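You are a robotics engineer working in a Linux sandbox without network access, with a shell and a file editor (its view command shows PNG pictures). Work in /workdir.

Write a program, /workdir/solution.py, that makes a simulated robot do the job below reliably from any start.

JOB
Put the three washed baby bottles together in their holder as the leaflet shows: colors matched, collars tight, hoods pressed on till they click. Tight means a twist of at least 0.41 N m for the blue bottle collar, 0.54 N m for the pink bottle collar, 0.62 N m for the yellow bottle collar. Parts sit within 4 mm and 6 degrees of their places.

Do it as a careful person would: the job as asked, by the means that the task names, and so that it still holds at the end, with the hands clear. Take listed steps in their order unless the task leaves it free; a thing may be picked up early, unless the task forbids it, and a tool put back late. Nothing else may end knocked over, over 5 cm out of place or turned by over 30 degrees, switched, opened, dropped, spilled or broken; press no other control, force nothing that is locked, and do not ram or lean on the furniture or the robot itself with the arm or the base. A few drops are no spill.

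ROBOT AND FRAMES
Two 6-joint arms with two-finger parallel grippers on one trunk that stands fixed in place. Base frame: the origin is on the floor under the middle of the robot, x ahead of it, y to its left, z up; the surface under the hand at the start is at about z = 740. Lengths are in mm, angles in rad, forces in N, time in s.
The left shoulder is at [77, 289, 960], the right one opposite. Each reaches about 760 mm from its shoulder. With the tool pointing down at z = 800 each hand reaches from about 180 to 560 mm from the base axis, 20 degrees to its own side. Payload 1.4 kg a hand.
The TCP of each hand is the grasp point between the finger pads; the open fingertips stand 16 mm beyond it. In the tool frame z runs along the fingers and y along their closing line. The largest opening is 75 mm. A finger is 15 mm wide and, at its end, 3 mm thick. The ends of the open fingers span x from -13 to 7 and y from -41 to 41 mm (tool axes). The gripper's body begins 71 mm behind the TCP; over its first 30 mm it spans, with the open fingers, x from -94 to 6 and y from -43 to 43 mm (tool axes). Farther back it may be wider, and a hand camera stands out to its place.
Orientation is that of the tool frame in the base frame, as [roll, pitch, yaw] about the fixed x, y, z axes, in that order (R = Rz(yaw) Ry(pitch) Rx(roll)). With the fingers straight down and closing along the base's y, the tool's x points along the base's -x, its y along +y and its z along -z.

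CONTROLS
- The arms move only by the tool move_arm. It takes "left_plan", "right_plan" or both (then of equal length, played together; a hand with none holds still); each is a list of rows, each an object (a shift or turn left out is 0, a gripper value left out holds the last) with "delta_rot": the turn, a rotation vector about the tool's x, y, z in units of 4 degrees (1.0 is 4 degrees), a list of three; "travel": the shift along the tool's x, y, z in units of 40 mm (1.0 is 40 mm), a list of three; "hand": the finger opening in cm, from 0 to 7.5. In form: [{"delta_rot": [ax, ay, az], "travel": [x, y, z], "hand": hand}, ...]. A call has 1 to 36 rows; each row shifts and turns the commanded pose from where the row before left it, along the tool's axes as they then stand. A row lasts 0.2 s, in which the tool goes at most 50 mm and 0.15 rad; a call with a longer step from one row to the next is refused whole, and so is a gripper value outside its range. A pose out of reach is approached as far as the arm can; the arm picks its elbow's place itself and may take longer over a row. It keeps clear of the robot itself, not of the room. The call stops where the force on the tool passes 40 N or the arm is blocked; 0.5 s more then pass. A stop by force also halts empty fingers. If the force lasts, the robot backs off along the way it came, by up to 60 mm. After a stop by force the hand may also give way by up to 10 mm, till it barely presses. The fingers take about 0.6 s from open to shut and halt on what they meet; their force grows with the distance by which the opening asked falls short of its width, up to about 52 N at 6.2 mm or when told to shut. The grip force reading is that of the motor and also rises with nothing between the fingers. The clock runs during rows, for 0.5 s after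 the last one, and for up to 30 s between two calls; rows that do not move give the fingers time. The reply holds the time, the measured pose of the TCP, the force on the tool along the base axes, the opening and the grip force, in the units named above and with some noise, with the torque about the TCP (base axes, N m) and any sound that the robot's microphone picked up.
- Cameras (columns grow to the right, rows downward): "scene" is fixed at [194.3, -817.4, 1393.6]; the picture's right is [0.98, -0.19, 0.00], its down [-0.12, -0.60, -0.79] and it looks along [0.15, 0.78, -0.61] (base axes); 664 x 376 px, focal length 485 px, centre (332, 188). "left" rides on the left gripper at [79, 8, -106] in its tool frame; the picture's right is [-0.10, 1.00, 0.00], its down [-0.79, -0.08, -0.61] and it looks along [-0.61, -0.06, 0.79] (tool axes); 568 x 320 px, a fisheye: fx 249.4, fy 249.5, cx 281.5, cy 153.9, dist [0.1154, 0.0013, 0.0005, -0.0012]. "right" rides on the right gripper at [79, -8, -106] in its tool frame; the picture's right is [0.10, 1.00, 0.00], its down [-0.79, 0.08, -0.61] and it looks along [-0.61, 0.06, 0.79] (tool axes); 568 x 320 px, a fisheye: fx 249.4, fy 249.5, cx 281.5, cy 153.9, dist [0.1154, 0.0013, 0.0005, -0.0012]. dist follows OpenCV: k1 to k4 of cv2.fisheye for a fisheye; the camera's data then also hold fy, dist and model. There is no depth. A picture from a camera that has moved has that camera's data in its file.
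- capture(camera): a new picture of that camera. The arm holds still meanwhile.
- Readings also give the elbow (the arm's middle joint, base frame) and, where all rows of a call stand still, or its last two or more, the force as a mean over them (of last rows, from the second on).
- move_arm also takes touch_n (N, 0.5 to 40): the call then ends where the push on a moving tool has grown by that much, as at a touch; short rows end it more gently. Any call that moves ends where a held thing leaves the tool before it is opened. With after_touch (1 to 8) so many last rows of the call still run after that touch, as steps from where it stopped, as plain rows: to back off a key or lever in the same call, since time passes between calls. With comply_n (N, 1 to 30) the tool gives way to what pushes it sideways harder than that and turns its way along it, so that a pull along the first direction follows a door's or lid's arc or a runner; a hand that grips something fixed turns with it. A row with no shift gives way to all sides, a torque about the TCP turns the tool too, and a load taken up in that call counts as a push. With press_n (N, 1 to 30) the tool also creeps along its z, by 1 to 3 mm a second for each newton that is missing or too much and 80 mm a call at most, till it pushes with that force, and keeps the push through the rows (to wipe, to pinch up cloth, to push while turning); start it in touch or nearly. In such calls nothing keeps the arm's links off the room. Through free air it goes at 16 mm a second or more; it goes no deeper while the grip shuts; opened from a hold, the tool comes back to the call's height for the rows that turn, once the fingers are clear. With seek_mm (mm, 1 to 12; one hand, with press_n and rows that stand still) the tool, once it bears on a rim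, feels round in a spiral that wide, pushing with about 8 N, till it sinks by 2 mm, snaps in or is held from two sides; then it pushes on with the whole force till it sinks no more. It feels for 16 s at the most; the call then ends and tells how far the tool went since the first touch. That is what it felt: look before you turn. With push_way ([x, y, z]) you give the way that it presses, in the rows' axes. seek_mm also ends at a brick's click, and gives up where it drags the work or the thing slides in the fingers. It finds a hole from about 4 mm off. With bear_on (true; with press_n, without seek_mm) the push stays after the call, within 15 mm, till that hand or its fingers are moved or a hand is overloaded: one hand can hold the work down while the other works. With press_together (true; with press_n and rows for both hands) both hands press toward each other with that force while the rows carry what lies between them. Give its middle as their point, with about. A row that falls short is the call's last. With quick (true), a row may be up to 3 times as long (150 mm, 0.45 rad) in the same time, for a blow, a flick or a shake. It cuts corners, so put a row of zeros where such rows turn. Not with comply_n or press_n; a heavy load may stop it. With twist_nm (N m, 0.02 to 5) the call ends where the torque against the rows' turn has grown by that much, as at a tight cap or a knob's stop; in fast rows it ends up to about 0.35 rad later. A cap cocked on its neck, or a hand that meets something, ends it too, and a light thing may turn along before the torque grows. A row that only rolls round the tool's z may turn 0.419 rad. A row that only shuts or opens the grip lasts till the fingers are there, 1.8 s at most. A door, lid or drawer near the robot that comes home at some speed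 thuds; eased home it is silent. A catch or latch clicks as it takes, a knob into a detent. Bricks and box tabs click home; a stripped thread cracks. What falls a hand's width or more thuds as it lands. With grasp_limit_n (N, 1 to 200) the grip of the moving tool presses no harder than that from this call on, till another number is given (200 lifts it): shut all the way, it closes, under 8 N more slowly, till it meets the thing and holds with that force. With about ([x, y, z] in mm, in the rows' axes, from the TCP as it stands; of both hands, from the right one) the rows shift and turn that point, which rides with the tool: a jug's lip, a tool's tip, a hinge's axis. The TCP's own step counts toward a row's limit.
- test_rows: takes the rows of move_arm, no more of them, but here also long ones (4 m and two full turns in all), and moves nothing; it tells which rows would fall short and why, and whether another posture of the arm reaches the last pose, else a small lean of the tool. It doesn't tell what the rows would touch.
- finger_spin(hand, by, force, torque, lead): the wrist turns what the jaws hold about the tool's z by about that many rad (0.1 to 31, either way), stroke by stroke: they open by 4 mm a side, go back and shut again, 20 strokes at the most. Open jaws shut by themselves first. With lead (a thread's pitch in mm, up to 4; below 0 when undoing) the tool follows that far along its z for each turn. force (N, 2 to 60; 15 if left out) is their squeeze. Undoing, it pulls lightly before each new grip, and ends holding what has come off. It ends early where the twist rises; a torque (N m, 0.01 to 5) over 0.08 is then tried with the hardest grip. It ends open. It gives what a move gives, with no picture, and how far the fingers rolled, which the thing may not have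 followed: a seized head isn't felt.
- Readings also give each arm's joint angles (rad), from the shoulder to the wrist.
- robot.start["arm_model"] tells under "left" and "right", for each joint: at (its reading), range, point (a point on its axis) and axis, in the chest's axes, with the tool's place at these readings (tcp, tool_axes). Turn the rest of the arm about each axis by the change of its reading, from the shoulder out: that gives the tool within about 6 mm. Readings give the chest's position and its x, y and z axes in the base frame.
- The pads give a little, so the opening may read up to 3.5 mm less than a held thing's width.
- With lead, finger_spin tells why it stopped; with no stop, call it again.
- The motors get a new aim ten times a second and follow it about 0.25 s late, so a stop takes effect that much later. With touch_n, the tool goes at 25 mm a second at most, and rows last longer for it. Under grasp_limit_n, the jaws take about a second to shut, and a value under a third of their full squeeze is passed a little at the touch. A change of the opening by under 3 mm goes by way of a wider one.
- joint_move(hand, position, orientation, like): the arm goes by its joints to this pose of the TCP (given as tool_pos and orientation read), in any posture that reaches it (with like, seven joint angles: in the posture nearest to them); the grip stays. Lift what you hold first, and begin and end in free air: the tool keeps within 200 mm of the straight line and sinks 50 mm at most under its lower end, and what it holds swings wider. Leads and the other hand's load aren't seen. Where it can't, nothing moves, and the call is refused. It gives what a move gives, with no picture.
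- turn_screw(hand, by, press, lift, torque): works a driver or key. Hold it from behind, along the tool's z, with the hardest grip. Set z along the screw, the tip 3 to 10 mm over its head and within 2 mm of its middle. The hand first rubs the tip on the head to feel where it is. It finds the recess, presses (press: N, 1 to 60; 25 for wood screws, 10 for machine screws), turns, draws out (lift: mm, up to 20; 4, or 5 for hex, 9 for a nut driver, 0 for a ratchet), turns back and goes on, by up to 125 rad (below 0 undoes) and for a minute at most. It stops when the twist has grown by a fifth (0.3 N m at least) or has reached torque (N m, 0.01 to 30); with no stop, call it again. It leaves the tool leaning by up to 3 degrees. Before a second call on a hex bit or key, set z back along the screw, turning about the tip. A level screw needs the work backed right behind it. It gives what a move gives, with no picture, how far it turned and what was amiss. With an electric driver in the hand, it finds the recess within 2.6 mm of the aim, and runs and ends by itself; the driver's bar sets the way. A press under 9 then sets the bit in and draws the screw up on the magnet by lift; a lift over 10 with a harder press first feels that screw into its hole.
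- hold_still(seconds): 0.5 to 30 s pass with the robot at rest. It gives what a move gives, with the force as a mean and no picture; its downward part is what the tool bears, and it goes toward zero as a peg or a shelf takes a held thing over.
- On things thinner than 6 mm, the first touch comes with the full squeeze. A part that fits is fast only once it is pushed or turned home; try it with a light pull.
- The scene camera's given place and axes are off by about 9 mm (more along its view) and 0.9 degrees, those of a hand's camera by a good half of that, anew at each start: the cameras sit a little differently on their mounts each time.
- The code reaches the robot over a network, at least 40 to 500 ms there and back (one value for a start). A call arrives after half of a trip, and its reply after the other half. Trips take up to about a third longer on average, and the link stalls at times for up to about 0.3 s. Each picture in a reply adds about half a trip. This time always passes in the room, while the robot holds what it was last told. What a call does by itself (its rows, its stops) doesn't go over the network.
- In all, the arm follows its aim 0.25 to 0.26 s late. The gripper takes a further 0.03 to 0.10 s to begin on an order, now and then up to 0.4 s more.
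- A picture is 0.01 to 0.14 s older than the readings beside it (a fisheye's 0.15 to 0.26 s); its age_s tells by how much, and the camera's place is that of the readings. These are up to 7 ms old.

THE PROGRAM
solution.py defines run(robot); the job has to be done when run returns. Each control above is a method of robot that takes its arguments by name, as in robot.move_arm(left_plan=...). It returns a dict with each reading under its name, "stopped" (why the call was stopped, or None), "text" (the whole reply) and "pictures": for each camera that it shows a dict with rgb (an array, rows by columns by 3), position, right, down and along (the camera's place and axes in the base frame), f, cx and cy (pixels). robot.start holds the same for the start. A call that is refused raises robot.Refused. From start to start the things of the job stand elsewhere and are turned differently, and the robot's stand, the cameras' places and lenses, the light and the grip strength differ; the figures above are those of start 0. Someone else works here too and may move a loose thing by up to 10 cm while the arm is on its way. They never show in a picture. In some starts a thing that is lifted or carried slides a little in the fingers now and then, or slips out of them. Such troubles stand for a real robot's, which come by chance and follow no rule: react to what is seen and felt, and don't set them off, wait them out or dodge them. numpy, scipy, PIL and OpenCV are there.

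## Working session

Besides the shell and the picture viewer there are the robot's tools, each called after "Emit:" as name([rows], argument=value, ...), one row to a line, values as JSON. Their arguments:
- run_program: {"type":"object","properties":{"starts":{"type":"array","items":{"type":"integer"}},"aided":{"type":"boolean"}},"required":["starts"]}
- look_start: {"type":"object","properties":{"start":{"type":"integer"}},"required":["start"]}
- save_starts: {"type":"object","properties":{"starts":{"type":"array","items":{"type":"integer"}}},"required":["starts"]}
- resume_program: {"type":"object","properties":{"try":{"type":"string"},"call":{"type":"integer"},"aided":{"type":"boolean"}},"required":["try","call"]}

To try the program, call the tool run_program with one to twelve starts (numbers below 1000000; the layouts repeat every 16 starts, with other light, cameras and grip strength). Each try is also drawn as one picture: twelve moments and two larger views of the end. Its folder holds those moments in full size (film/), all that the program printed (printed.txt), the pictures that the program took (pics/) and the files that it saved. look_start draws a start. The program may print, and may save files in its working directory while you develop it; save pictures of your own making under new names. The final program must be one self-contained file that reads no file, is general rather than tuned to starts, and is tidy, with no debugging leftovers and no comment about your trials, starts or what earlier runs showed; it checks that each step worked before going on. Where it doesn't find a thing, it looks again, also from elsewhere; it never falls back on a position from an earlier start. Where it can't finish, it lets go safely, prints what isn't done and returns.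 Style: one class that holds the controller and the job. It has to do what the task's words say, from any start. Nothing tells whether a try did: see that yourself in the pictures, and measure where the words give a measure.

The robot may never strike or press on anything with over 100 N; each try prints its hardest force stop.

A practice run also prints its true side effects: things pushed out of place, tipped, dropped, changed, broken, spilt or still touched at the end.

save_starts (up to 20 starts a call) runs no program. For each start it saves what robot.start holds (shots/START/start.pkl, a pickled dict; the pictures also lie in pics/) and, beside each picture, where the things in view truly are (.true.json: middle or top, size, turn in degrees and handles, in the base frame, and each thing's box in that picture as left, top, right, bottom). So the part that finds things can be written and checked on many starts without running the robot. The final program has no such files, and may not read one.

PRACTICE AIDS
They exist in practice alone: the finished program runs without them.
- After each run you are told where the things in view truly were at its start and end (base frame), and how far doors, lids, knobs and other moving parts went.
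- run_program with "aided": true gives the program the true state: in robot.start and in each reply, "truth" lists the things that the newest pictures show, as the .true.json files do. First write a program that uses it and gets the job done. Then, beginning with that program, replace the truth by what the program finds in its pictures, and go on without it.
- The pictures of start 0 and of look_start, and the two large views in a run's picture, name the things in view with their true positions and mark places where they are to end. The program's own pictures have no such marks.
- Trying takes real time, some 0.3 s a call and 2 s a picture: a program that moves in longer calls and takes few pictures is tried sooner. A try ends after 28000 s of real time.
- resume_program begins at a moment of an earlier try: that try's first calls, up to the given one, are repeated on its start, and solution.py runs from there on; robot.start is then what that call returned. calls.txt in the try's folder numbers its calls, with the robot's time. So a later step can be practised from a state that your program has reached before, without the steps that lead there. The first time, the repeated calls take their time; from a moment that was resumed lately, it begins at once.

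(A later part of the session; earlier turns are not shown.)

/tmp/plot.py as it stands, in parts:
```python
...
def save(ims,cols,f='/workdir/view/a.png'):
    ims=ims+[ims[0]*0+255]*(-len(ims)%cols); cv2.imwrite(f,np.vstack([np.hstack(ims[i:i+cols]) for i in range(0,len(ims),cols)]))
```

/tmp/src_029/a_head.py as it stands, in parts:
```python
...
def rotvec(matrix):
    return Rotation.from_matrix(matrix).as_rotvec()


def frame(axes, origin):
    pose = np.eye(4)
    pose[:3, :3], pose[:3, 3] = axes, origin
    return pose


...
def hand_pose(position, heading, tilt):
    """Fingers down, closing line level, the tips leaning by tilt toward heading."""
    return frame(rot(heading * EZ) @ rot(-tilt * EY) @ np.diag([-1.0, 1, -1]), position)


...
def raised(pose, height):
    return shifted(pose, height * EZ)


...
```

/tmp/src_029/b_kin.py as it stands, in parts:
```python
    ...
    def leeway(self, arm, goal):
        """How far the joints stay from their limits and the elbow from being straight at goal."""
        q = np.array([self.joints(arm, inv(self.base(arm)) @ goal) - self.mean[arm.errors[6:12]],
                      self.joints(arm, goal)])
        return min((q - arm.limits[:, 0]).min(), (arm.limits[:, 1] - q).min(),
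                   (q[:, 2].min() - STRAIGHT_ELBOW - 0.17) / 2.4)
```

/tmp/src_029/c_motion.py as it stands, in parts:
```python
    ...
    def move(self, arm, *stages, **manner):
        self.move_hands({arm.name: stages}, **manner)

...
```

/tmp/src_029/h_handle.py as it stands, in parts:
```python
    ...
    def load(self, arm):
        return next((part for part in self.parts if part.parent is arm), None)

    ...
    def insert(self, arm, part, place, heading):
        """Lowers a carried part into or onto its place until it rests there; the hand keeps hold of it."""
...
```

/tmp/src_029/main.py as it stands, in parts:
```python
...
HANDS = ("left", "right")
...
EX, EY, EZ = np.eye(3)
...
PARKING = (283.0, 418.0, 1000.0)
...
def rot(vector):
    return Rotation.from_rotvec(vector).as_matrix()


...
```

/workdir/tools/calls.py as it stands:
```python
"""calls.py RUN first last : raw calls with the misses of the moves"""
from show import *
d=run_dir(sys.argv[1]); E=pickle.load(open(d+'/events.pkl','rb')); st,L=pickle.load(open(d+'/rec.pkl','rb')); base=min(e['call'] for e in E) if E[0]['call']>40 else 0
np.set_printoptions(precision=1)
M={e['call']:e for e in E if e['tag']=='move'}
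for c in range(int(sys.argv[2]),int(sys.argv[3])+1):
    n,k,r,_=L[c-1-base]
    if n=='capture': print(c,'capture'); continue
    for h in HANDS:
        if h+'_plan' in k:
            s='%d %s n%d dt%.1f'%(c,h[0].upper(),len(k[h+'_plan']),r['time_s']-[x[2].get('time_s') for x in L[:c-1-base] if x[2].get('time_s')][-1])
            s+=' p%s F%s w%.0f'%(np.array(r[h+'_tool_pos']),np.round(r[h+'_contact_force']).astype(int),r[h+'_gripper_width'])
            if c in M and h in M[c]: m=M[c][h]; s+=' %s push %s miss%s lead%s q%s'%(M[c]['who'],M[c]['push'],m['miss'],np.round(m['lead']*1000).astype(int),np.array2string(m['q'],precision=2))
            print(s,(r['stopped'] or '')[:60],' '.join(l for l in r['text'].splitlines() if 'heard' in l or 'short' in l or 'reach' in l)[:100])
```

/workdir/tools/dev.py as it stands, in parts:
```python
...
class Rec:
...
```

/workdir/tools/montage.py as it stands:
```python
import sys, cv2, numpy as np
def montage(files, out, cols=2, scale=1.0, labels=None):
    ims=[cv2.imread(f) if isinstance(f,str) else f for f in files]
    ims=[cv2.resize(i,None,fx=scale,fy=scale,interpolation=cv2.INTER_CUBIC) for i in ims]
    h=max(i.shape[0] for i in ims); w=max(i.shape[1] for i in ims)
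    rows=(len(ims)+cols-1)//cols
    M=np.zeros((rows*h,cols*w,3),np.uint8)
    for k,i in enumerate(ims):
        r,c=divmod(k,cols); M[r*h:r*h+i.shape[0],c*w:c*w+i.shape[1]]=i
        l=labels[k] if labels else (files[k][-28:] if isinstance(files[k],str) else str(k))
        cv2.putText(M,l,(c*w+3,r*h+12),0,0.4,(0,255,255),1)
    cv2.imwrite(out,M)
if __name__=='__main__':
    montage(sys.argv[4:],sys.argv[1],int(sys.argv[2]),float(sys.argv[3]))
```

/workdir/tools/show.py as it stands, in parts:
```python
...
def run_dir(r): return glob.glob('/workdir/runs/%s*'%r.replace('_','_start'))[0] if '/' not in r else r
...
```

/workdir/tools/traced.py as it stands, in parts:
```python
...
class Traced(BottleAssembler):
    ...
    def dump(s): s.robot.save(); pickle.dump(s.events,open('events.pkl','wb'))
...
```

```bash
cd /workdir; export PYTHONWARNINGS=ignore; cat > /tmp/dr.py <<'E'
import sys; sys.path.insert(0,'/workdir/tools')
from show import *
np.set_printoptions(precision=1)
for d in sorted(glob.glob('/workdir/runs/%s*'%sys.argv[1])):
    E=pickle.load(open(d+'/events.pkl','rb'))
    for h in HANDS:
        M=[(e['call'],e[h]['miss']) for e in E if e['tag']=='move' and h in e and not e['push']]
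        s=''
        for lo in range(0,700,100):
            m=[x for c,x in M if lo<=c<lo+100]
            s+=' %-17s'%('%.1f,%.1f,%.1f'%tuple(np.median(m,0)) if len(m)>5 else '-')
        print(d[-2:],h[0],s)
E
python /tmp/dr.py 029
```

```text
32 l  -0.5,0.1,0.1      0.1,-0.9,0.0      -0.2,-0.0,-0.9    0.5,-0.8,-1.4     -                 -                 -                
32 r  -0.0,-0.0,0.4     1.5,-0.3,0.7      1.5,-0.9,0.8      0.9,-0.9,1.1      0.6,-0.6,1.6      0.9,0.0,1.6       -                
33 l  0.1,-0.0,0.0      0.9,-1.3,1.5      1.5,-1.0,2.6      0.1,-2.3,2.2      0.8,-0.6,2.4      1.4,-1.1,3.0      -                
33 r  -0.0,-0.1,-0.2    -0.7,0.0,-0.6     -0.6,-0.2,0.1     -2.0,-0.0,-0.3    -3.5,1.6,-2.2     -3.8,0.8,-1.1     -                
34 l  -0.2,0.0,0.3      -                 -0.2,0.1,-0.4     1.4,0.6,-0.4      -                 -                 -                
34 r  -0.9,0.3,-0.1     -0.4,0.8,-0.4     -0.8,1.8,-1.0     -1.1,2.7,0.6      -2.3,4.3,2.2      -2.2,4.8,3.7      -                
35 l  -0.9,0.4,0.4      -0.7,0.8,0.1      -2.0,0.5,-0.6     -0.9,1.1,-0.4     -1.1,2.1,0.6      -                 -                
35 r  -0.1,-0.1,-0.5    0.3,0.6,-0.7      1.2,1.1,-1.1      1.2,0.6,-1.8      1.0,2.4,-2.4      0.0,1.1,-1.9      -                
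36 l  0.1,0.2,-0.1      0.1,0.3,-0.3      -0.5,-0.1,-1.7    -0.0,-0.0,-2.7    -1.4,0.1,-3.3     -                 -                
36 r  -0.5,0.1,0.3      -                 -                 -0.4,-0.4,-0.4    -                 -                 -                
37 l  -1.0,-0.4,0.6     -0.8,-1.1,1.7     -0.3,-1.2,1.2     -0.5,-0.0,1.4     -0.3,1.2,1.1      -0.3,1.4,0.9      -                
37 r  -0.2,0.1,-0.1     -0.5,-0.3,0.6     -0.6,-0.1,0.6     -1.4,-0.3,0.6     -2.2,-0.5,0.9     -0.3,-0.9,-0.6    -                
38 l  0.2,-0.4,0.1      1.0,0.7,-0.9      0.5,-0.2,-0.3     -0.1,0.4,-1.3     -1.7,2.1,-4.6     1.4,-0.7,-2.1     -0.1,-0.7,-1.8   
38 r  -0.6,0.3,-0.0     -1.3,0.1,-1.8     -                 -1.0,-0.0,-2.5    1.2,0.0,-1.3      1.5,-0.2,-1.9     2.4,1.0,-1.7     
39 l  -1.0,-0.0,-0.2    0.5,-0.3,0.9      0.7,-0.9,0.6      0.3,-0.5,1.1      0.9,0.0,0.8       1.5,-0.3,1.3      -                
39 r  -0.8,0.0,-0.1     -0.6,-0.2,0.2     -1.0,-0.0,0.0     -0.6,0.5,-0.2     -1.2,-0.1,0.3     -1.0,0.2,-0.4     -                
40 l  -1.3,0.1,-0.7     -                 -0.1,0.7,-0.0     -                 2.3,1.6,-1.1      2.3,0.7,-1.4      -                
40 r  -0.0,-0.3,0.5     -0.2,-0.3,0.1     1.1,-0.7,0.2      2.1,-1.1,1.5      -                 1.6,-2.9,0.5      -0.1,-3.5,1.6    
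41 l  0.1,-0.1,0.0      1.3,-0.4,0.5      2.4,0.1,0.4       1.2,-0.4,2.3      -                 1.7,-2.2,2.3      -                
41 r  -0.4,-0.0,0.5     -0.5,0.0,0.5      -0.5,-0.6,0.3     -0.7,0.0,1.8      -1.1,1.2,0.6      -2.0,0.5,1.2      -                
```

```bash
cd /workdir; export PYTHONWARNINGS=ignore; cat tools/plot.py | head -30; cat > /tmp/dr2.py <<'E'
import sys; sys.path.insert(0,'/workdir/tools')
from show import *
rows=[]
for r,h in(('029_34','right'),('029_33','right'),('029_38','left'),('029_40','right')):
    E=pickle.load(open(run_dir(r)+'/events.pkl','rb'))
    im=np.full((240,1400,3),255,np.uint8); cv2.line(im,(0,120),(1400,120),(180,180,180))
    for y in(-4,4): cv2.line(im,(0,120+15*y),(1400,120+15*y),(230,230,230))
    for e in E:
        if e['tag']=='move' and h in e and not e['push']:
            for k,c in enumerate(((0,0,255),(0,160,0),(255,0,0))): cv2.circle(im,(2*e['call'],int(120-15*e[h]['miss'][k])),2,c,-1)
        if e['tag']=='call' and e['name'] in('twist','run_down','press_home'): cv2.line(im,(2*e['call'],0),(2*e['call'],20),{'t':(0,0,0),'r':(255,0,255),'p':(0,200,200)}[e['name'][0]])
    rows.append(im)
cv2.imwrite('view/a.png',np.vstack(rows))
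E
python /tmp/dr2.py
```

```text
import numpy as np, cv2
def scatter(x,y,c=None,title='',xr=None,yr=None,W=420,H=300):
    im=np.full((H,W,3),255,np.uint8); x=np.array(x,float); y=np.array(y,float)
    xr=xr or (x.min()-1e-9,x.max()+1e-9); yr=yr or (y.min()-1e-9,y.max()+1e-9)
    X=lambda v:int(35+(v-xr[0])/(xr[1]-xr[0])*(W-45)); Y=lambda v:int(H-20-(v-yr[0])/(yr[1]-yr[0])*(H-40))
    for v in np.linspace(*yr,7): cv2.line(im,(35,Y(v)),(W-10,Y(v)),(225,225,225),1); cv2.putText(im,'%.3g'%v,(0,Y(v)+4),0,.35,(0,0,0))
    for v in np.linspace(*xr,5): cv2.line(im,(X(v),20),(X(v),H-20),(225,225,225),1); cv2.putText(im,'%.3g'%v,(X(v)-10,H-5),0,.35,(0,0,0))
    P=[(0,0,220),(220,0,0),(0,160,0),(0,160,220),(200,0,200),(160,160,0),(0,0,0),(120,120,120)]
    for i in range(len(x)): cv2.circle(im,(X(x[i]),Y(y[i])),2,P[int(c[i])%8 if c is not None else 6],-1)
    cv2.putText(im,title,(40,14),0,.45,(0,0,0)); return im
def save(ims,cols,f='/workdir/view/a.png'):
    ims=ims+[ims[0]*0+255]*(-len(ims)%cols); cv2.imwrite(f,np.vstack([np.hstack(ims[i:i+cols]) for i in range(0,len(ims),cols)]))
```

View /workdir/view/a.png

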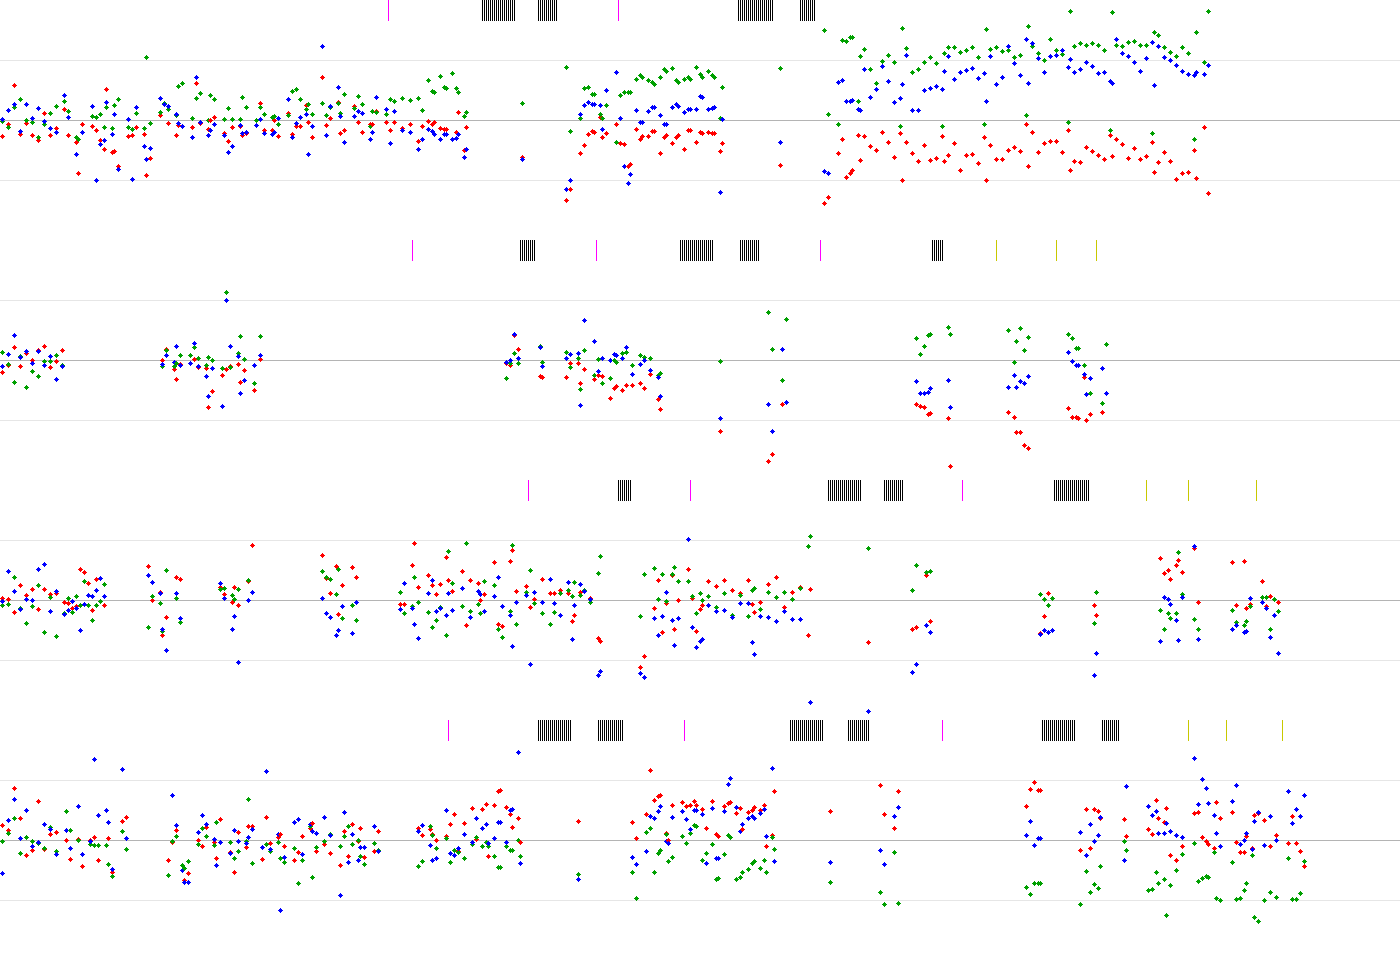

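```bash
cd /workdir; export PYTHONWARNINGS=ignore; python tools/show.py 029_35 495 552 | cut -c1-220; python tools/calls.py 029_35 505 576 | cut -c1-250 | grep -v capture
```

```text
  496 withdraw R | hood 0.91 z853.6 t0.2 err(-1.1 -0.5 -0.4) t0 o: co0.9
496 fetch yellow hood yellow bottle right 0.50 take 1.12 give 0.71 ease 1.00
  498 reach_for R | hood 1.10 z739.9 t0.0 err(-0.3 -0.0 -0.1) t0 o: 
  500 reach_for R | hood 1.08 z740.0 t0.0 err(-0.3 0.1 -0.0) t0 o: 
  504 pick_up R | hood 1.02 z740.1 t0.5 err(1.5 0.2 0.1) t1 o: 
505 insert right yellow hood yellow bottle 0.71
  507 insert R | hood 0.94 z903.0 t0.8 err(-0.0 -0.4 1.0) t1 | bottle -- z746.1 t0.4 err(0.7 -0.5 0.1) t0 || est(-2.9 1.4 157.0) true(-2.0 1.0 156.0) o: ho0.8 co0.9 bo1.1 co1.0 ni0.9 cu0.8
  509 insert R | hood 0.93 z863.6 t11.3 err(-0.1 -0.3 6.6) t11 o: ho0.7 co0.9 bo1.1 co1.0 bo1.2 cu0.9
  511 insert R | hood 0.91 z855.2 t0.8 err(-0.2 -0.7 0.2) t1 o: ho0.7 bo1.2 co0.9 bo1.2 cu0.8 cu1.0
511 press_home right yellow hood
  516 withdraw R | hood 0.94 z856.2 t0.3 err(0.6 1.4 1.2) t0 o: co0.8
516 Trying again: the yellow hood does not sit right.
516 get_clear 
518 find_again 
524 press_again yellow hood right 0.35 take 0.85 give 0.85 ease 1.00
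  526 reach_for R | hood 0.96 z855.2 t0.5 err(0.4 0.2 0.2) t0 o: ho0.8 co0.8 bo1.3 co1.0 bo1.0 cu0.8
  528 reach_for R | hood 0.96 z855.2 t0.4 err(0.3 0.2 0.2) t0 o: 
531 press_home right yellow hood
  535 withdraw R | hood 0.93 z854.0 t0.4 err(-0.0 0.2 0.0) t0 o: co1.0 bo1.1
535 fetch blue hood blue bottle right 0.65 take -0.96 give -0.49 ease 1.00
  537 reach_for R | hood -0.04 z740.2 t0.0 err(-61.4 -71.7 0.2) t0 o: 
537 Trying again: the blue hood is not where it was.
537 get_clear 
539 find_again 
543 Trying again: right hand out of reach, approached as far as the arm can.
543 get_clear 
545 find_again 
549 Trying again: right hand out of reach, approached as far as the arm can.
549 get_clear 
551 find_again 
505 R n5 dt2.6 p[ 280.6 -198.1  774.7] F[ 0 -1 -4] w48 pick_up push 0 miss[ 2.1  1.1 -4.1] lead[ -7 -36 -12  44   1  -3] q[ 0.31  0.09  2.74 -0.09  1.22 -0.77]  
506 R n18 dt4.8 p[ 466.9 -176.3  922.2] F[-5 -1 -1] w48 travel push 0 miss[-2.5  0.8 -4.1] lead[ -6  22 -44  38   9   1] q[ 0.26  0.3   1.76  0.57  1.36 -0.43]  
508 R n11 dt4.0 p[ 462.8 -179.   883.8] F[5 2 1] w48 insert push 0 miss[-0.6  2.8 -3.6] lead[-12 -19  -6  17 -12  -1] q[ 0.22  0.23  2.09  0.15  1.27 -0.43]  
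510 R n20 dt5.9 p[ 469.5 -176.3  874.4] F[-1  0  0] w48 insert push 3 miss[ 1.6 -1.3 -0.1] lead[ -5 -13  -4  14   4 -12] q[ 0.26  0.37  1.86  0.4   1.37 -0.43]  
512 R n17 dt5.3 p[ 469.3 -174.1  873.5] F[ 0 -1  1] w48 press_home push 20 miss[0. 0. 0.] lead[-4 -5 -4  6  1 -6] q[ 0.26  0.37  1.86  0.4   1.37 -0.43]  
513 R n21 dt5.0 p[ 469.4 -173.3  873.7] F[ 1 -1  2] w48 press_home push 30 miss[0. 0. 0.] lead[-1 -1 -4  5 -1 -8] q[ 0.26  0.37  1.87  0.39  1.37 -0.42]  
514 R n4 dt1.8 p[ 471.5 -172.2  875.2] F[1 0 1] w68  
515 R n7 dt2.2 p[ 473.2 -174.   930.3] F[ 1 -1 -2] w68 withdraw push 0 miss[ 0.9  0.3 -3.3] lead[ -5 -17 -25  29   0   1] q[ 0.26  0.3   1.73  0.58  1.37 -0.41]  
517 R n4 dt2.3 p[ 475.  -172.   928.8] F[3 1 2] w68  
518 R n4 dt1.6 p[ 475.  -171.9  939.8] F[ 1  0 -3] w68 get_clear push 0 miss[-0.1  0.2 -4.2] lead[  0 -16 -29  29   1   1] q[ 0.26  0.29  1.71  0.59  1.37 -0.41]  
519 R n27 dt6.6 p[ 388.6 -119.2  966.7] F[-3 -3 -1] w75 travel push 0 miss[-0.1  2.5 -4.2] lead[ -2  10 -26  26   8  -1] q[0.53 0.33 1.47 1.19 1.85 1.08]  
521 R n23 dt5.9 p[ 379.8 -201.8  968.9] F[3 2 0] w75 travel push 0 miss[-0.   2.3 -3.3] lead[ -8  -8 -12  17  -3 -14] q[ 0.31  0.1   1.76  0.95  1.58 -0.02]  
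523 R n23 dt5.9 p[ 433.8 -261.8  965.4] F[-5  1 -2] w75 travel push 0 miss[-1.3  2.5 -5. ] lead[ -8  15 -37  30  -1 -12] q[ 0.09  0.32  1.49  1.17  1.31 -1.12]  
525 R n17 dt7.1 p[ 469.4 -174.   933.8] F[-3 -2  0] w68 travel push 0 miss[ 2.   2.3 -2.8] lead[  0   6 -15   9   6   1] q[ 0.29  0.45  1.45  0.91  1.39 -0.58]  
527 R n9 dt3.9 p[ 468.  -173.8  871.3] F[ 1 -1  2] w68 reach_for push 0 miss[ 1.   2.  -4.6] lead[ 1  7 -6 19  1 -3] q[ 0.29  0.49  1.64  0.68  1.39 -0.57]  
529 R n4 dt2.1 p[ 467.6 -176.2  873.5] F[ 1  0 -2] w68 settle push 0 miss[ 0.4  1.  -2.8] lead[ -7 -20 -21  25  -2 -15] q[ 0.28  0.49  1.64  0.69  1.39 -0.57]  
530 R n3 dt1.5 p[ 467.8 -176.5  873.8] F[-5  1 -3] w68 settle push 0 miss[ 0.5  1.  -2.4] lead[ -6 -21 -18  21   1 -11] q[ 0.28  0.49  1.64  0.69  1.39 -0.58]  
531 R n2 dt1.9 p[ 469.7 -174.2  874.3] F[1 1 0] w48  
532 R n17 dt4.3 p[ 469.5 -173.7  873.2] F[-1 -1  1] w48 press_home push 20 miss[0. 0. 0.] lead[-2 -6 -2  2 -3 -3] q[ 0.29  0.49  1.64  0.68  1.4  -0.57]  heard: snap
533 R n4 dt1.7 p[ 471.4 -173.   873.3] F[0 0 0] w68  
534 R n7 dt2.3 p[ 472.2 -175.5  928.7] F[ 3  1 -1] w68 withdraw push 0 miss[-0.1 -0.  -2.2] lead[ -4 -14 -26  24   0   2] q[ 0.28  0.44  1.49  0.86  1.4  -0.57]  
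536 R n31 dt8.3 p[ 301.6 -325.8  816.4] F[ 0 -1  3] w68 travel push 0 miss[ 0.1  4.  -5.5] lead[ -4 -11  -7  26  14  -6] q[ 0.15 -0.07  2.67  0.19  2.15  0.98]  
538 R n4 dt2.2 p[ 303.1 -324.1  813. ] F[ 1 -1  1] w68  
539 R n4 dt1.6 p[ 302.4 -322.4  824.1] F[-1 -1 -3] w68 get_clear push 0 miss[-1.1  1.6 -4.4] lead[ -7 -24 -19  25   1  -6] q[ 0.16 -0.1   2.66  0.24  2.16  0.99]  
540 R n19 dt4.8 p[ 256.2 -247.5  917.6] F[ 1  0 -2] w75 travel push 0 miss[ 0.3  3.  -4.7] lead[ -6 -15 -24  27  -2  -4] q[ 0.3  -0.29  2.3   1.04  1.87  1.28]  
542 R n26 dt4.7 p[ 230.7 -302.7  917.2] F[2 2 1] w75  right hand out of reach, approached as far as the arm can: row 17 (row 17: the arm would meet the ro
544 R n4 dt1.6 p[ 230.7 -302.7  917.2] F[0 0 0] w75  
545 R n4 dt1.7 p[ 230.8 -302.8  932.9] F[-1  0 -3] w75 get_clear push 0 miss[-0.   0.   0.6] lead[ 1 -5 -8  4  0  1] q[ 0.02 -0.52  2.38  0.99  1.71  0.38]  
546 R n21 dt5.2 p[ 256.4 -250.8  921.8] F[-2 -2 -2] w75 travel push 0 miss[ 0.4  0.  -0.3] lead[ 5  3 -9  9  8 10] q[ 0.29 -0.29  2.28  1.05  1.88  1.27]  
548 R n26 dt4.7 p[ 227.8 -305.8  923.7] F[1 2 2] w75  right hand out of reach, approached as far as the arm can: row 17 (row 17: the arm would meet the ro
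550 R n4 dt1.7 p[ 227.8 -305.8  923.7] F[0 0 0] w75  
551 R n4 dt1.6 p[ 227.  -305.9  937.8] F[-1  0 -2] w75 get_clear push 0 miss[-0.9 -0.1 -1. ] lead[ -1  -3 -15   8  -1   1] q[ 0.01 -0.54  2.38  1.01  1.71  0.35]  
552 R n21 dt5.1 p[ 255.8 -251.5  921.1] F[-2 -2 -1] w75 travel push 0 miss[-0.2 -0.7 -0.9] lead[  7   1 -10   8   8  10] q[ 0.29 -0.29  2.28  1.06  1.88  1.26]  
554 R n26 dt4.8 p[ 228.8 -306.5  923.3] F[2 2 0] w75  right hand out of reach, approached as far as the arm can: row 17 (row 17: the arm would meet the ro
556 R n4 dt1.8 p[ 228.9 -306.7  923.3] F[-1  1 -1] w75  
557 R n4 dt1.6 p[ 229.2 -306.   938.5] F[ 0  0 -2] w75 get_clear push 0 miss[0.1 0.  0.1] lead[-5 -7 -9  6 -1 -2] q[ 0.01 -0.53  2.37  1.01  1.7   0.35]  
558 R n21 dt5.1 p[ 254.9 -251.2  921.7] F[-1 -2 -1] w75 travel push 0 miss[-1.1 -0.4 -0.4] lead[  6  13 -17  10  10  10] q[ 0.29 -0.3   2.29  1.05  1.87  1.26]  
560 R n26 dt4.8 p[ 229.3 -306.6  923.9] F[2 1 2] w75  right hand out of reach, approached as far as the arm can: row 17 (row 17: the arm would meet the ro
562 R n4 dt1.7 p[ 229.5 -306.6  923.9] F[-2  0 -2] w75  
563 R n4 dt1.7 p[ 229.5 -306.5  939.1] F[ 0  0 -3] w75 get_clear push 0 miss[-0.1 -0.1  0.1] lead[ -2  -6 -10   6  -2  -1] q[ 0.01 -0.53  2.36  1.01  1.71  0.35]  
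564 R n21 dt5.1 p[ 255.1 -251.9  922.4] F[-2 -3 -2] w75 travel push 0 miss[-0.9 -1.1  0.3] lead[ 6  6 -9  2  5 10] q[ 0.29 -0.29  2.28  1.06  1.88  1.26]  
566 R n26 dt4.8 p[ 228.4 -306.8  924.8] F[3 2 3] w75  right hand out of reach, approached as far as the arm can: row 17 (row 17: the arm would meet the ro
568 R n4 dt1.7 p[ 228.5 -306.7  924.8] F[0 0 1] w75  
569 R n4 dt1.6 p[ 228.6 -306.4  938.8] F[ 0  0 -3] w75 get_clear push 0 miss[-0.   0.1 -1.1] lead[ -2  -5 -15  11   0   0] q[ 0.01 -0.53  2.37  1.01  1.71  0.34]  
570 R n21 dt5.1 p[ 255.4 -251.6  921.4] F[-1 -1 -1] w75 travel push 0 miss[-0.6 -0.8 -0.6] lead[  7   3 -11   6   8  11] q[ 0.29 -0.29  2.29  1.06  1.88  1.26]  
572 R n26 dt4.7 p[ 228.2 -306.1  923. ] F[1 1 1] w75  right hand out of reach, approached as far as the arm can: row 17 (row 17: the arm would meet the ro
574 R n4 dt1.6 p[ 228.2 -306.   923. ] F[1 0 1] w75  
575 R n4 dt1.7 p[ 228.2 -305.6  938.3] F[ 0  0 -1] w75 get_clear push 0 miss[-0.1  0.1  0.2] lead[ -2  -5 -10   6   0   0] q[ 0.01 -0.53  2.37  1.01  1.71  0.35]  
576 R n18 dt4.4 p[ 283.1 -425.5 1001.9] F[-2  3 -3] w75 travel push 0 miss[-0.4 -0.2 -0.9] lead[ -3   6 -13   8  -7  -5] q[-0.5  -0.18  1.89  1.12  1.54 -0.22]  
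```

```bash
cd /workdir; export PYTHONWARNINGS=ignore; python tools/show.py 029_32 120 215 | cut -c1-200; for x in "33 500 520" "36 322 340" "39 375 392"; do set -- $x; echo == $1; python tools/show.py 029_$1 $2 $3 | cut -c1-200; done
```

```text
  121 pick_up R | vent 0.78 z752.5 t0.4 err(0.0 0.5 -0.5) t0 o: 
122 insert right green vent yellow bottle 0.26
  124 insert R | vent 1.30 z867.8 t0.2 err(0.3 0.8 -0.2) t1 | bottle 1.14 z745.9 t0.1 err(-0.1 -0.1 -0.1) t0 || est(1.4 1.8 121.9) true(1.0 1.0 122.0) o: bo1.2 ve1.4 cu0.9
  126 insert R | vent 1.14 z800.8 t0.3 err(0.2 1.1 -0.2) t0 o: bo1.1 ve1.4 bo1.2 cu0.9 cu0.9
  128 insert R | vent 1.35 z788.0 t0.9 err(-0.3 0.7 -1.0) t0 o: bo1.1 ve1.4 bo1.3 cu0.9 cu1.0
  131 withdraw R | vent 1.35 z788.8 t1.3 err(-1.9 -0.4 -0.2) t0 o: bo1.3 cu0.9
131 fetch amber nipple blue bottle right 0.35 take -1.55 give 0.59 ease 1.00
  133 reach_for R | nipple 0.44 z740.2 t0.0 err(0.3 -0.6 0.2) t0 o: 
133 Trying again: the amber nipple is not where it was.
133 get_clear 
135 find_again 
141 fetch amber nipple blue bottle right 0.35 take -1.55 give 0.59 ease 0.85
  144 reach_for R | nipple 0.44 z740.3 t0.0 err(0.2 -0.5 0.3) t0 o: 
144 Trying again: the amber nipple is not where it was.
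144 get_clear 
146 find_again 
152 fetch amber nipple blue bottle left 0.86 take -1.39 give -0.61 ease 0.88
  156 reach_for L | nipple 0.99 z740.0 t0.0 err(0.2 -0.1 0.0) t0 o: ve1.2 bo1.0 cu1.1
  158 reach_for L | nipple 0.91 z740.0 t0.0 err(0.3 -0.1 -0.0) t0 o: 
  160 pick_up L | nipple 0.92 z738.9 t0.6 err(1.3 2.0 -1.1) t0 o: 
161 insert left amber nipple blue bottle -0.61
  163 insert L | nipple 1.10 z880.7 t0.4 err(0.3 0.5 -1.3) t0 | bottle 1.04 z746.1 t0.1 err(0.5 -0.4 0.1) t0 || est(0.8 -1.0 134.6) true(1.0 -2.0 136.0) o: ve1.3 bo1.1 ve1.2 cu0.9
  165 insert L | nipple 1.16 z868.9 t11.0 err(-0.3 0.5 2.9) t11 o: ve1.1 bo1.0 ve0.9 bo1.1
  167 insert L | nipple 1.07 z852.5 t0.4 err(-0.1 0.7 -1.5) t0 o: bo1.1 ve1.0 bo1.1 cu0.9
  170 withdraw L | nipple 1.08 z853.8 t0.5 err(-0.5 0.6 -0.2) t0 o: ve1.4 bo1.1
170 fetch amber nipple pink bottle right 0.35 take -1.55 give 0.44 ease 0.70
  173 reach_for R | nipple 0.41 z740.3 t0.0 err(0.2 -0.7 0.3) t0 o: 
173 Trying again: the amber nipple is not where it was.
173 get_clear 
175 find_again 
181 fetch amber nipple pink bottle right 0.86 take 2.49 give 0.44 ease 0.72
  184 reach_for R | nipple 1.03 z740.1 t0.0 err(-0.2 0.3 0.1) t0 o: 
  186 reach_for R | nipple 0.96 z740.2 t0.0 err(-0.2 0.4 0.2) t0 o: 
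  188 pick_up R | nipple 0.84 z741.5 t0.3 err(0.5 -0.5 1.5) t0 o: 
189 insert right amber nipple pink bottle 0.44
  191 insert R | nipple 1.16 z884.1 t0.5 err(-0.3 -0.1 0.1) t0 | bottle 1.15 z746.0 t0.2 err(0.1 -0.2 -0.0) t0 || est(2.7 0.0 138.2) true(3.0 0.0 138.0) o: ve1.2 ve1.3 bo1.1 ve1.3 ni1.1 cu1.1
  193 insert R | nipple 1.06 z869.7 t11.4 err(-0.8 -0.3 4.7) t11 o: ve1.1 bo1.0 ve1.0 bo1.1 ve1.2 bo1.0 ni1.0 cu1.1
  195 insert R | nipple 1.02 z854.3 t0.5 err(-0.2 0.2 0.3) t0 o: ve1.3 bo1.2 ve1.3 bo1.1 ve1.2 bo1.0 ni1.1 cu0.9
  198 withdraw R | nipple 1.05 z853.4 t0.4 err(-1.7 -0.7 -0.6) t0 o: bo1.1 ve1.6
198 fetch amber nipple yellow bottle right 0.35 take -1.55 give 0.26 ease 0.55
  200 reach_for R | nipple 0.44 z740.4 t0.0 err(0.3 -0.8 0.4) t0 o: 
200 Trying again: the amber nipple is not where it was.
200 get_clear 
202 find_again 
208 fetch amber nipple yellow bottle right 0.78 take 0.27 give 0.26 ease 0.56
  210 reach_for R | nipple 1.17 z740.4 t0.1 err(0.3 -0.8 0.4) t0 o: 
  212 reach_for R | nipple 1.01 z740.4 t0.1 err(0.3 -0.8 0.4) t0 o: 
  214 pick_up R | nipple 0.92 z742.5 t0.3 err(0.3 -0.1 1.5) t0 o: 
215 insert right amber nipple yellow bottle 0.26
== 33
  502 withdraw L | hood 1.00 z854.3 t0.1 err(-0.2 -0.3 0.3) t0 o: co1.0
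502 fetch yellow hood yellow bottle right 0.50 take 0.02 give 0.67 ease 1.00
  505 reach_for R | hood 0.22 z740.0 t0.0 err(-81.6 -6.9 0.0) t0 o: 
505 Trying again: the yellow hood is not where it was.
505 get_clear 
507 find_again 
513 lose yellow hood
513 fetch blue hood blue bottle left 0.50 take -0.69 give -0.63 ease 1.00
  516 reach_for L | hood 0.95 z740.0 t0.0 err(-0.1 -0.5 0.0) t0 o: bo1.3 ho0.6 co0.7 co0.7 bo1.3 cu0.6 cu0.6
  518 reach_for L | hood 0.86 z740.0 t0.0 err(-0.1 -0.5 -0.0) t0 o: 
== 36
  323 insert L | bottle 1.19 z745.5 t0.2 err(1.2 -0.5 -0.5) t1 o: co1.0 co0.8 bo1.2 ni1.2 ni1.1 cu0.9 cu0.9
  326 withdraw L | bottle 1.13 z746.4 t0.6 err(1.2 -0.6 0.4) t0 o: co0.9 ni1.1
326 fetch yellow collar yellow bottle left 0.50 take -1.28 give -0.29 ease 0.98
  328 reach_for L | collar 0.03 z740.0 t0.0 err(-0.1 90.8 -0.0) t0 o: 
328 Trying again: the yellow collar is not where it was.
328 get_clear 
330 find_again 
336 lose yellow collar
336 fetch yellow collar yellow bottle left 0.35 take -1.25 give -0.15 ease 1.00
  338 reach_for L | collar 1.02 z740.0 t0.0 err(0.4 -0.5 0.0) t0 o: 
  340 reach_for L | collar 0.97 z740.1 t0.0 err(0.2 -0.6 0.1) t0 o: 
== 39
  376 withdraw L | bottle 1.41 z746.6 t0.2 err(1.5 -0.7 0.6) t0 o: co0.9 ni1.1
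376 fetch yellow collar yellow bottle right 0.50 take 0.94 give 0.37 ease 1.00
  380 reach_for R | collar 0.01 z739.9 t0.0 err(-69.2 -39.8 -0.1) t0 o: 
380 Trying again: the yellow collar is not where it was.
380 get_clear 
382 find_again 
390 lose yellow collar
390 fetch yellow collar yellow bottle right 0.35 take 0.88 give 0.37 ease 1.00
```

```bash
cd /workdir; export PYTHONWARNINGS=ignore; python tools/show.py 029_32 -w 133,210
```

```text
(no output)
```

View /workdir/view/a.png

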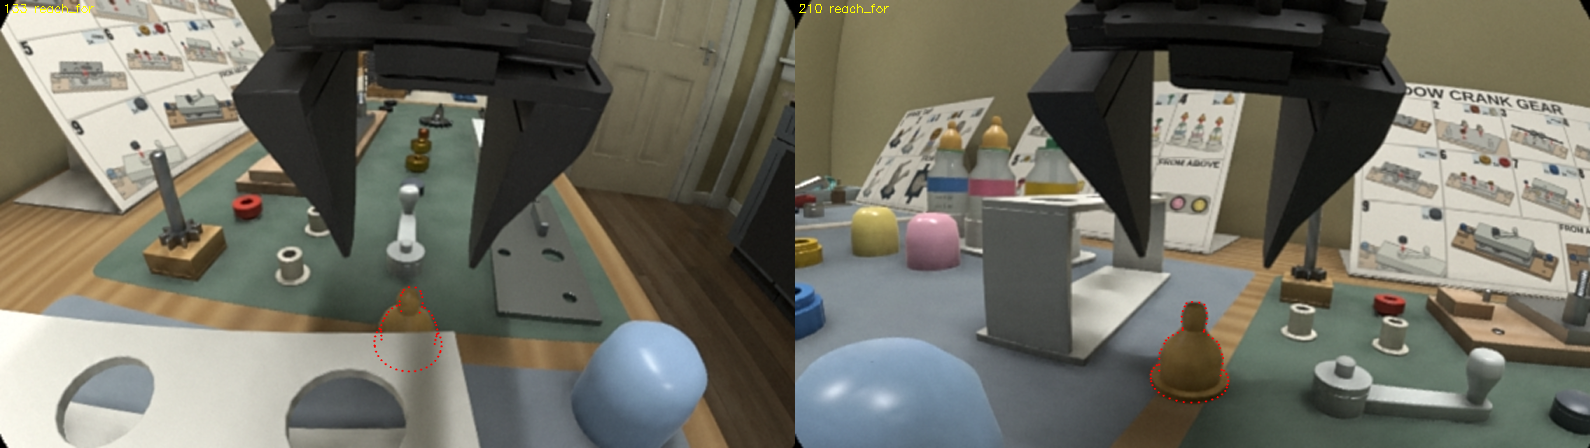

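```bash
cd /workdir; export PYTHONWARNINGS=ignore; cat /tmp/slide.py; python /tmp/slide.py 029 | cut -c1-160 | head -70
```

```text
import sys; sys.path.insert(0,'/workdir/tools')
from show import *
for d in sorted(glob.glob('/workdir/runs/%s*'%sys.argv[1])):
    E=pickle.load(open(d+'/events.pkl','rb')); off=gauge(E); out=[]; first=None
    for e in E:
        if e['tag']!='inspect' or not e['needed']: continue
        p=e['parts'][e['needed'][0]]
        if p[3] not in HANDS: first=None; continue
        t,tilt=true_foot(p,e['truth'],off)
        if t is None: continue
        T=e['tools'][p[3]]; h=apply(inv(T),p[2][:3,3]); lean=np.degrees(np.arctan2(*(inv(T)@p[2])[[0,2],2]))
        if e['who']=='pick_up' or first is None: first=(h,lean,e['call']); continue
        if norm(h-first[0])>3 or abs((lean-first[1]+180)%360-180)>3: out.append('%d-%d %s %s %s %.0f t%d'%(first[2],e['call'],e['who'],p[0],(h-first[0]).round(0),lean-first[1],tilt))
        first=(h,lean,e['call'])
    print(d[-8:],out)
_start32 []
_start33 []
_start34 []
_start35 []
_start36 []
_start37 ['55-58 insert bottle [ 4. -0.  8.] -3 t3', '364-367 tighten bottle [ 6. -0.  9.] -2 t2']
_start38 ['552-554 insert bottle [ 4.  0. -8.] 5 t5']
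_start39 []
_start40 []
_start41 []
```

```bash
cd /workdir; cat > solution.py <<'E'
import sys; sys.path.insert(0,'/workdir/tools')
from traced import *
def run(robot):
    R=Rec(robot); a=Traced(R); out=[]; rng=np.random.default_rng(int(abs(robot.start['right_tool_pos'][0])*10)); arm=a.arms['right']; L=a.arms['left']
    a.move(L,hand_pose(PARKING,.3,.3)); a.move(arm,hand_pose([400,-200,980],0,.4))
    def rows(*poses):
        P=arm.aim; r=[]
        for T in poses:
            r.append({'travel':(((T-P)[:3,3]@P[:3,:3])/40).tolist(),'delta_rot':(np.degrees(rotvec(P[:3,:3].T@T[:3,:3]))/4).tolist()}); P=T
        return r
    while len(out)<250:
        b=rng.uniform(-.9,1.3); z=rng.uniform(760,1080); u=np.array([np.cos(b),np.sin(b),0]); p=arm.points[0]*[1,1,0]+z*EZ
        h=b+rng.uniform(-1.5,1.5); t=rng.uniform(-.6,1.4); lean=frame(rot(rng.normal(0,.15)*EX),0)
        ok=[r for r in range(440,90,-10) if a.leeway(arm,hand_pose(p+r*u,h,t)@lean)>0.02]
        if len(ok)<6 or ok[0]-ok[-1]>10*len(ok): continue
        A,B=(hand_pose(p+r*u,h,t)@lean for r in(ok[0],ok[-1]))
        r=R.test_rows(right_plan=rows(raised(A,max(0,950-z)),A,B)); out.append((A,B,r.get('right hand would fall short')))
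    pickle.dump(out,open('map.pkl','wb')); R.save()
E
```

```text
(no output)
```

Emit:
run_program(starts=[16,17])

```text
start 16: the program ran to its end; ended at 22 s after 252 calls; force stops 0; side effects: none; picture: runs/030_start16/film.png
truly, at the start (base frame, mm): bottle holder middle [501.0, -95.0, 758.0], turned -89.0 degrees; blue baby bottle middle [439.0, 88.0, 792.0], turned -38.0 degrees; bottle vent middle [370.0, -307.0, 789.0], turned -80.0 degrees; bottle nipple middle [220.0, 149.0, 758.0], turned 20.0 degrees; pink baby bottle middle [583.0, 171.0, 792.0], turned -73.0 degrees; bottle vent middle [427.0, -298.0, 789.0], turned -80.0 degrees; bottle nipple middle [597.0, -29.0, 758.0], turned 174.0 degrees; yellow baby bottle middle [342.0, -176.0, 792.0], turned 7.0 degrees; bottle vent middle [484.0, -288.0, 789.0], turned -80.0 degrees; bottle nipple middle [363.0, -389.0, 758.0], turned 122.0 degrees; blue bottle collar middle [268.0, -185.0, 750.0], turned -93.0 degrees; blue bottle hood middle [257.0, -358.0, 764.0], turned -27.0 degrees; pink bottle collar middle [308.0, 111.0, 750.0], turned -109.0 degrees; pink bottle hood middle [414.0, -114.0, 764.0], turned 4.0 degrees; yellow bottle collar middle [317.0, -15.0, 750.0], turned -86.0 degrees; yellow bottle hood middle [398.0, -20.0, 764.0], turned -25.0 degrees
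truly, at the end (base frame, mm): bottle holder middle [501.0, -95.0, 758.0], turned -89.0 degrees; blue baby bottle middle [439.0, 88.0, 792.0], turned -38.0 degrees; bottle vent middle [370.0, -307.0, 789.0], turned -80.0 degrees; bottle nipple middle [220.0, 149.0, 758.0], turned 20.0 degrees; pink baby bottle middle [583.0, 171.0, 792.0], turned -73.0 degrees; bottle vent middle [427.0, -298.0, 789.0], turned -80.0 degrees; bottle nipple middle [597.0, -29.0, 758.0], turned 174.0 degrees; yellow baby bottle middle [342.0, -176.0, 792.0], turned 7.0 degrees; bottle vent middle [484.0, -288.0, 789.0], turned -80.0 degrees; bottle nipple middle [363.0, -389.0, 758.0], turned 122.0 degrees; blue bottle collar middle [268.0, -185.0, 750.0], turned -93.0 degrees; blue bottle hood middle [257.0, -358.0, 764.0], turned -27.0 degrees; pink bottle collar middle [308.0, 111.0, 750.0], turned -109.0 degrees; pink bottle hood middle [414.0, -114.0, 764.0], turned 4.0 degrees; yellow bottle collar middle [317.0, -15.0, 750.0], turned -86.0 degrees; yellow bottle hood middle [398.0, -20.0, 764.0], turned -25.0 degrees

start 17: the program ran to its end; ended at 53 s after 252 calls; force stops 0; side effects: none; picture: runs/030_start17/film.png
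truly, at the start (base frame, mm): bottle holder middle [515.0, 47.0, 758.0], turned -92.0 degrees; blue baby bottle middle [545.0, 322.0, 792.0], turned -168.0 degrees; bottle vent middle [502.0, -133.0, 789.0], turned -97.0 degrees; bottle nipple middle [607.0, 107.0, 758.0], turned 134.0 degrees; pink baby bottle middle [630.0, 205.0, 792.0], turned 176.0 degrees; bottle vent middle [560.0, -140.0, 789.0], turned -97.0 degrees; bottle nipple middle [409.0, 174.0, 758.0], turned -126.0 degrees; yellow baby bottle middle [418.0, 267.0, 792.0], turned 153.0 degrees; bottle vent middle [617.0, -146.0, 789.0], turned -97.0 degrees; bottle nipple middle [360.0, -122.0, 758.0], turned 13.0 degrees; blue bottle collar middle [343.0, 43.0, 750.0], turned -89.0 degrees; blue bottle hood middle [419.0, 80.0, 764.0], turned 26.0 degrees; pink bottle collar middle [324.0, 200.0, 750.0], turned -111.0 degrees; pink bottle hood middle [384.0, -50.0, 764.0], turned 67.0 degrees; yellow bottle collar middle [321.0, 114.0, 750.0], turned -83.0 degrees; yellow bottle hood middle [352.0, -210.0, 764.0], turned -159.0 degrees
truly, at the end (base frame, mm): bottle holder middle [515.0, 47.0, 758.0], turned -92.0 degrees; blue baby bottle middle [545.0, 322.0, 792.0], turned -168.0 degrees; bottle vent middle [502.0, -133.0, 789.0], turned -97.0 degrees; bottle nipple middle [607.0, 107.0, 758.0], turned 134.0 degrees; pink baby bottle middle [630.0, 205.0, 792.0], turned 176.0 degrees; bottle vent middle [560.0, -140.0, 789.0], turned -97.0 degrees; bottle nipple middle [409.0, 174.0, 758.0], turned -126.0 degrees; yellow baby bottle middle [418.0, 267.0, 792.0], turned 153.0 degrees; bottle vent middle [617.0, -146.0, 789.0], turned -97.0 degrees; bottle nipple middle [360.0, -122.0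, 758.0], turned 13.0 degrees; blue bottle collar middle [343.0, 43.0, 750.0], turned -89.0 degrees; blue bottle hood middle [419.0, 80.0, 764.0], turned 26.0 degrees; pink bottle collar middle [324.0, 200.0, 750.0], turned -111.0 degrees; pink bottle hood middle [384.0, -50.0, 764.0], turned 67.0 degrees; yellow bottle collar middle [321.0, 114.0, 750.0], turned -83.0 degrees; yellow bottle hood middle [352.0, -210.0, 764.0], turned -159.0 degrees
```

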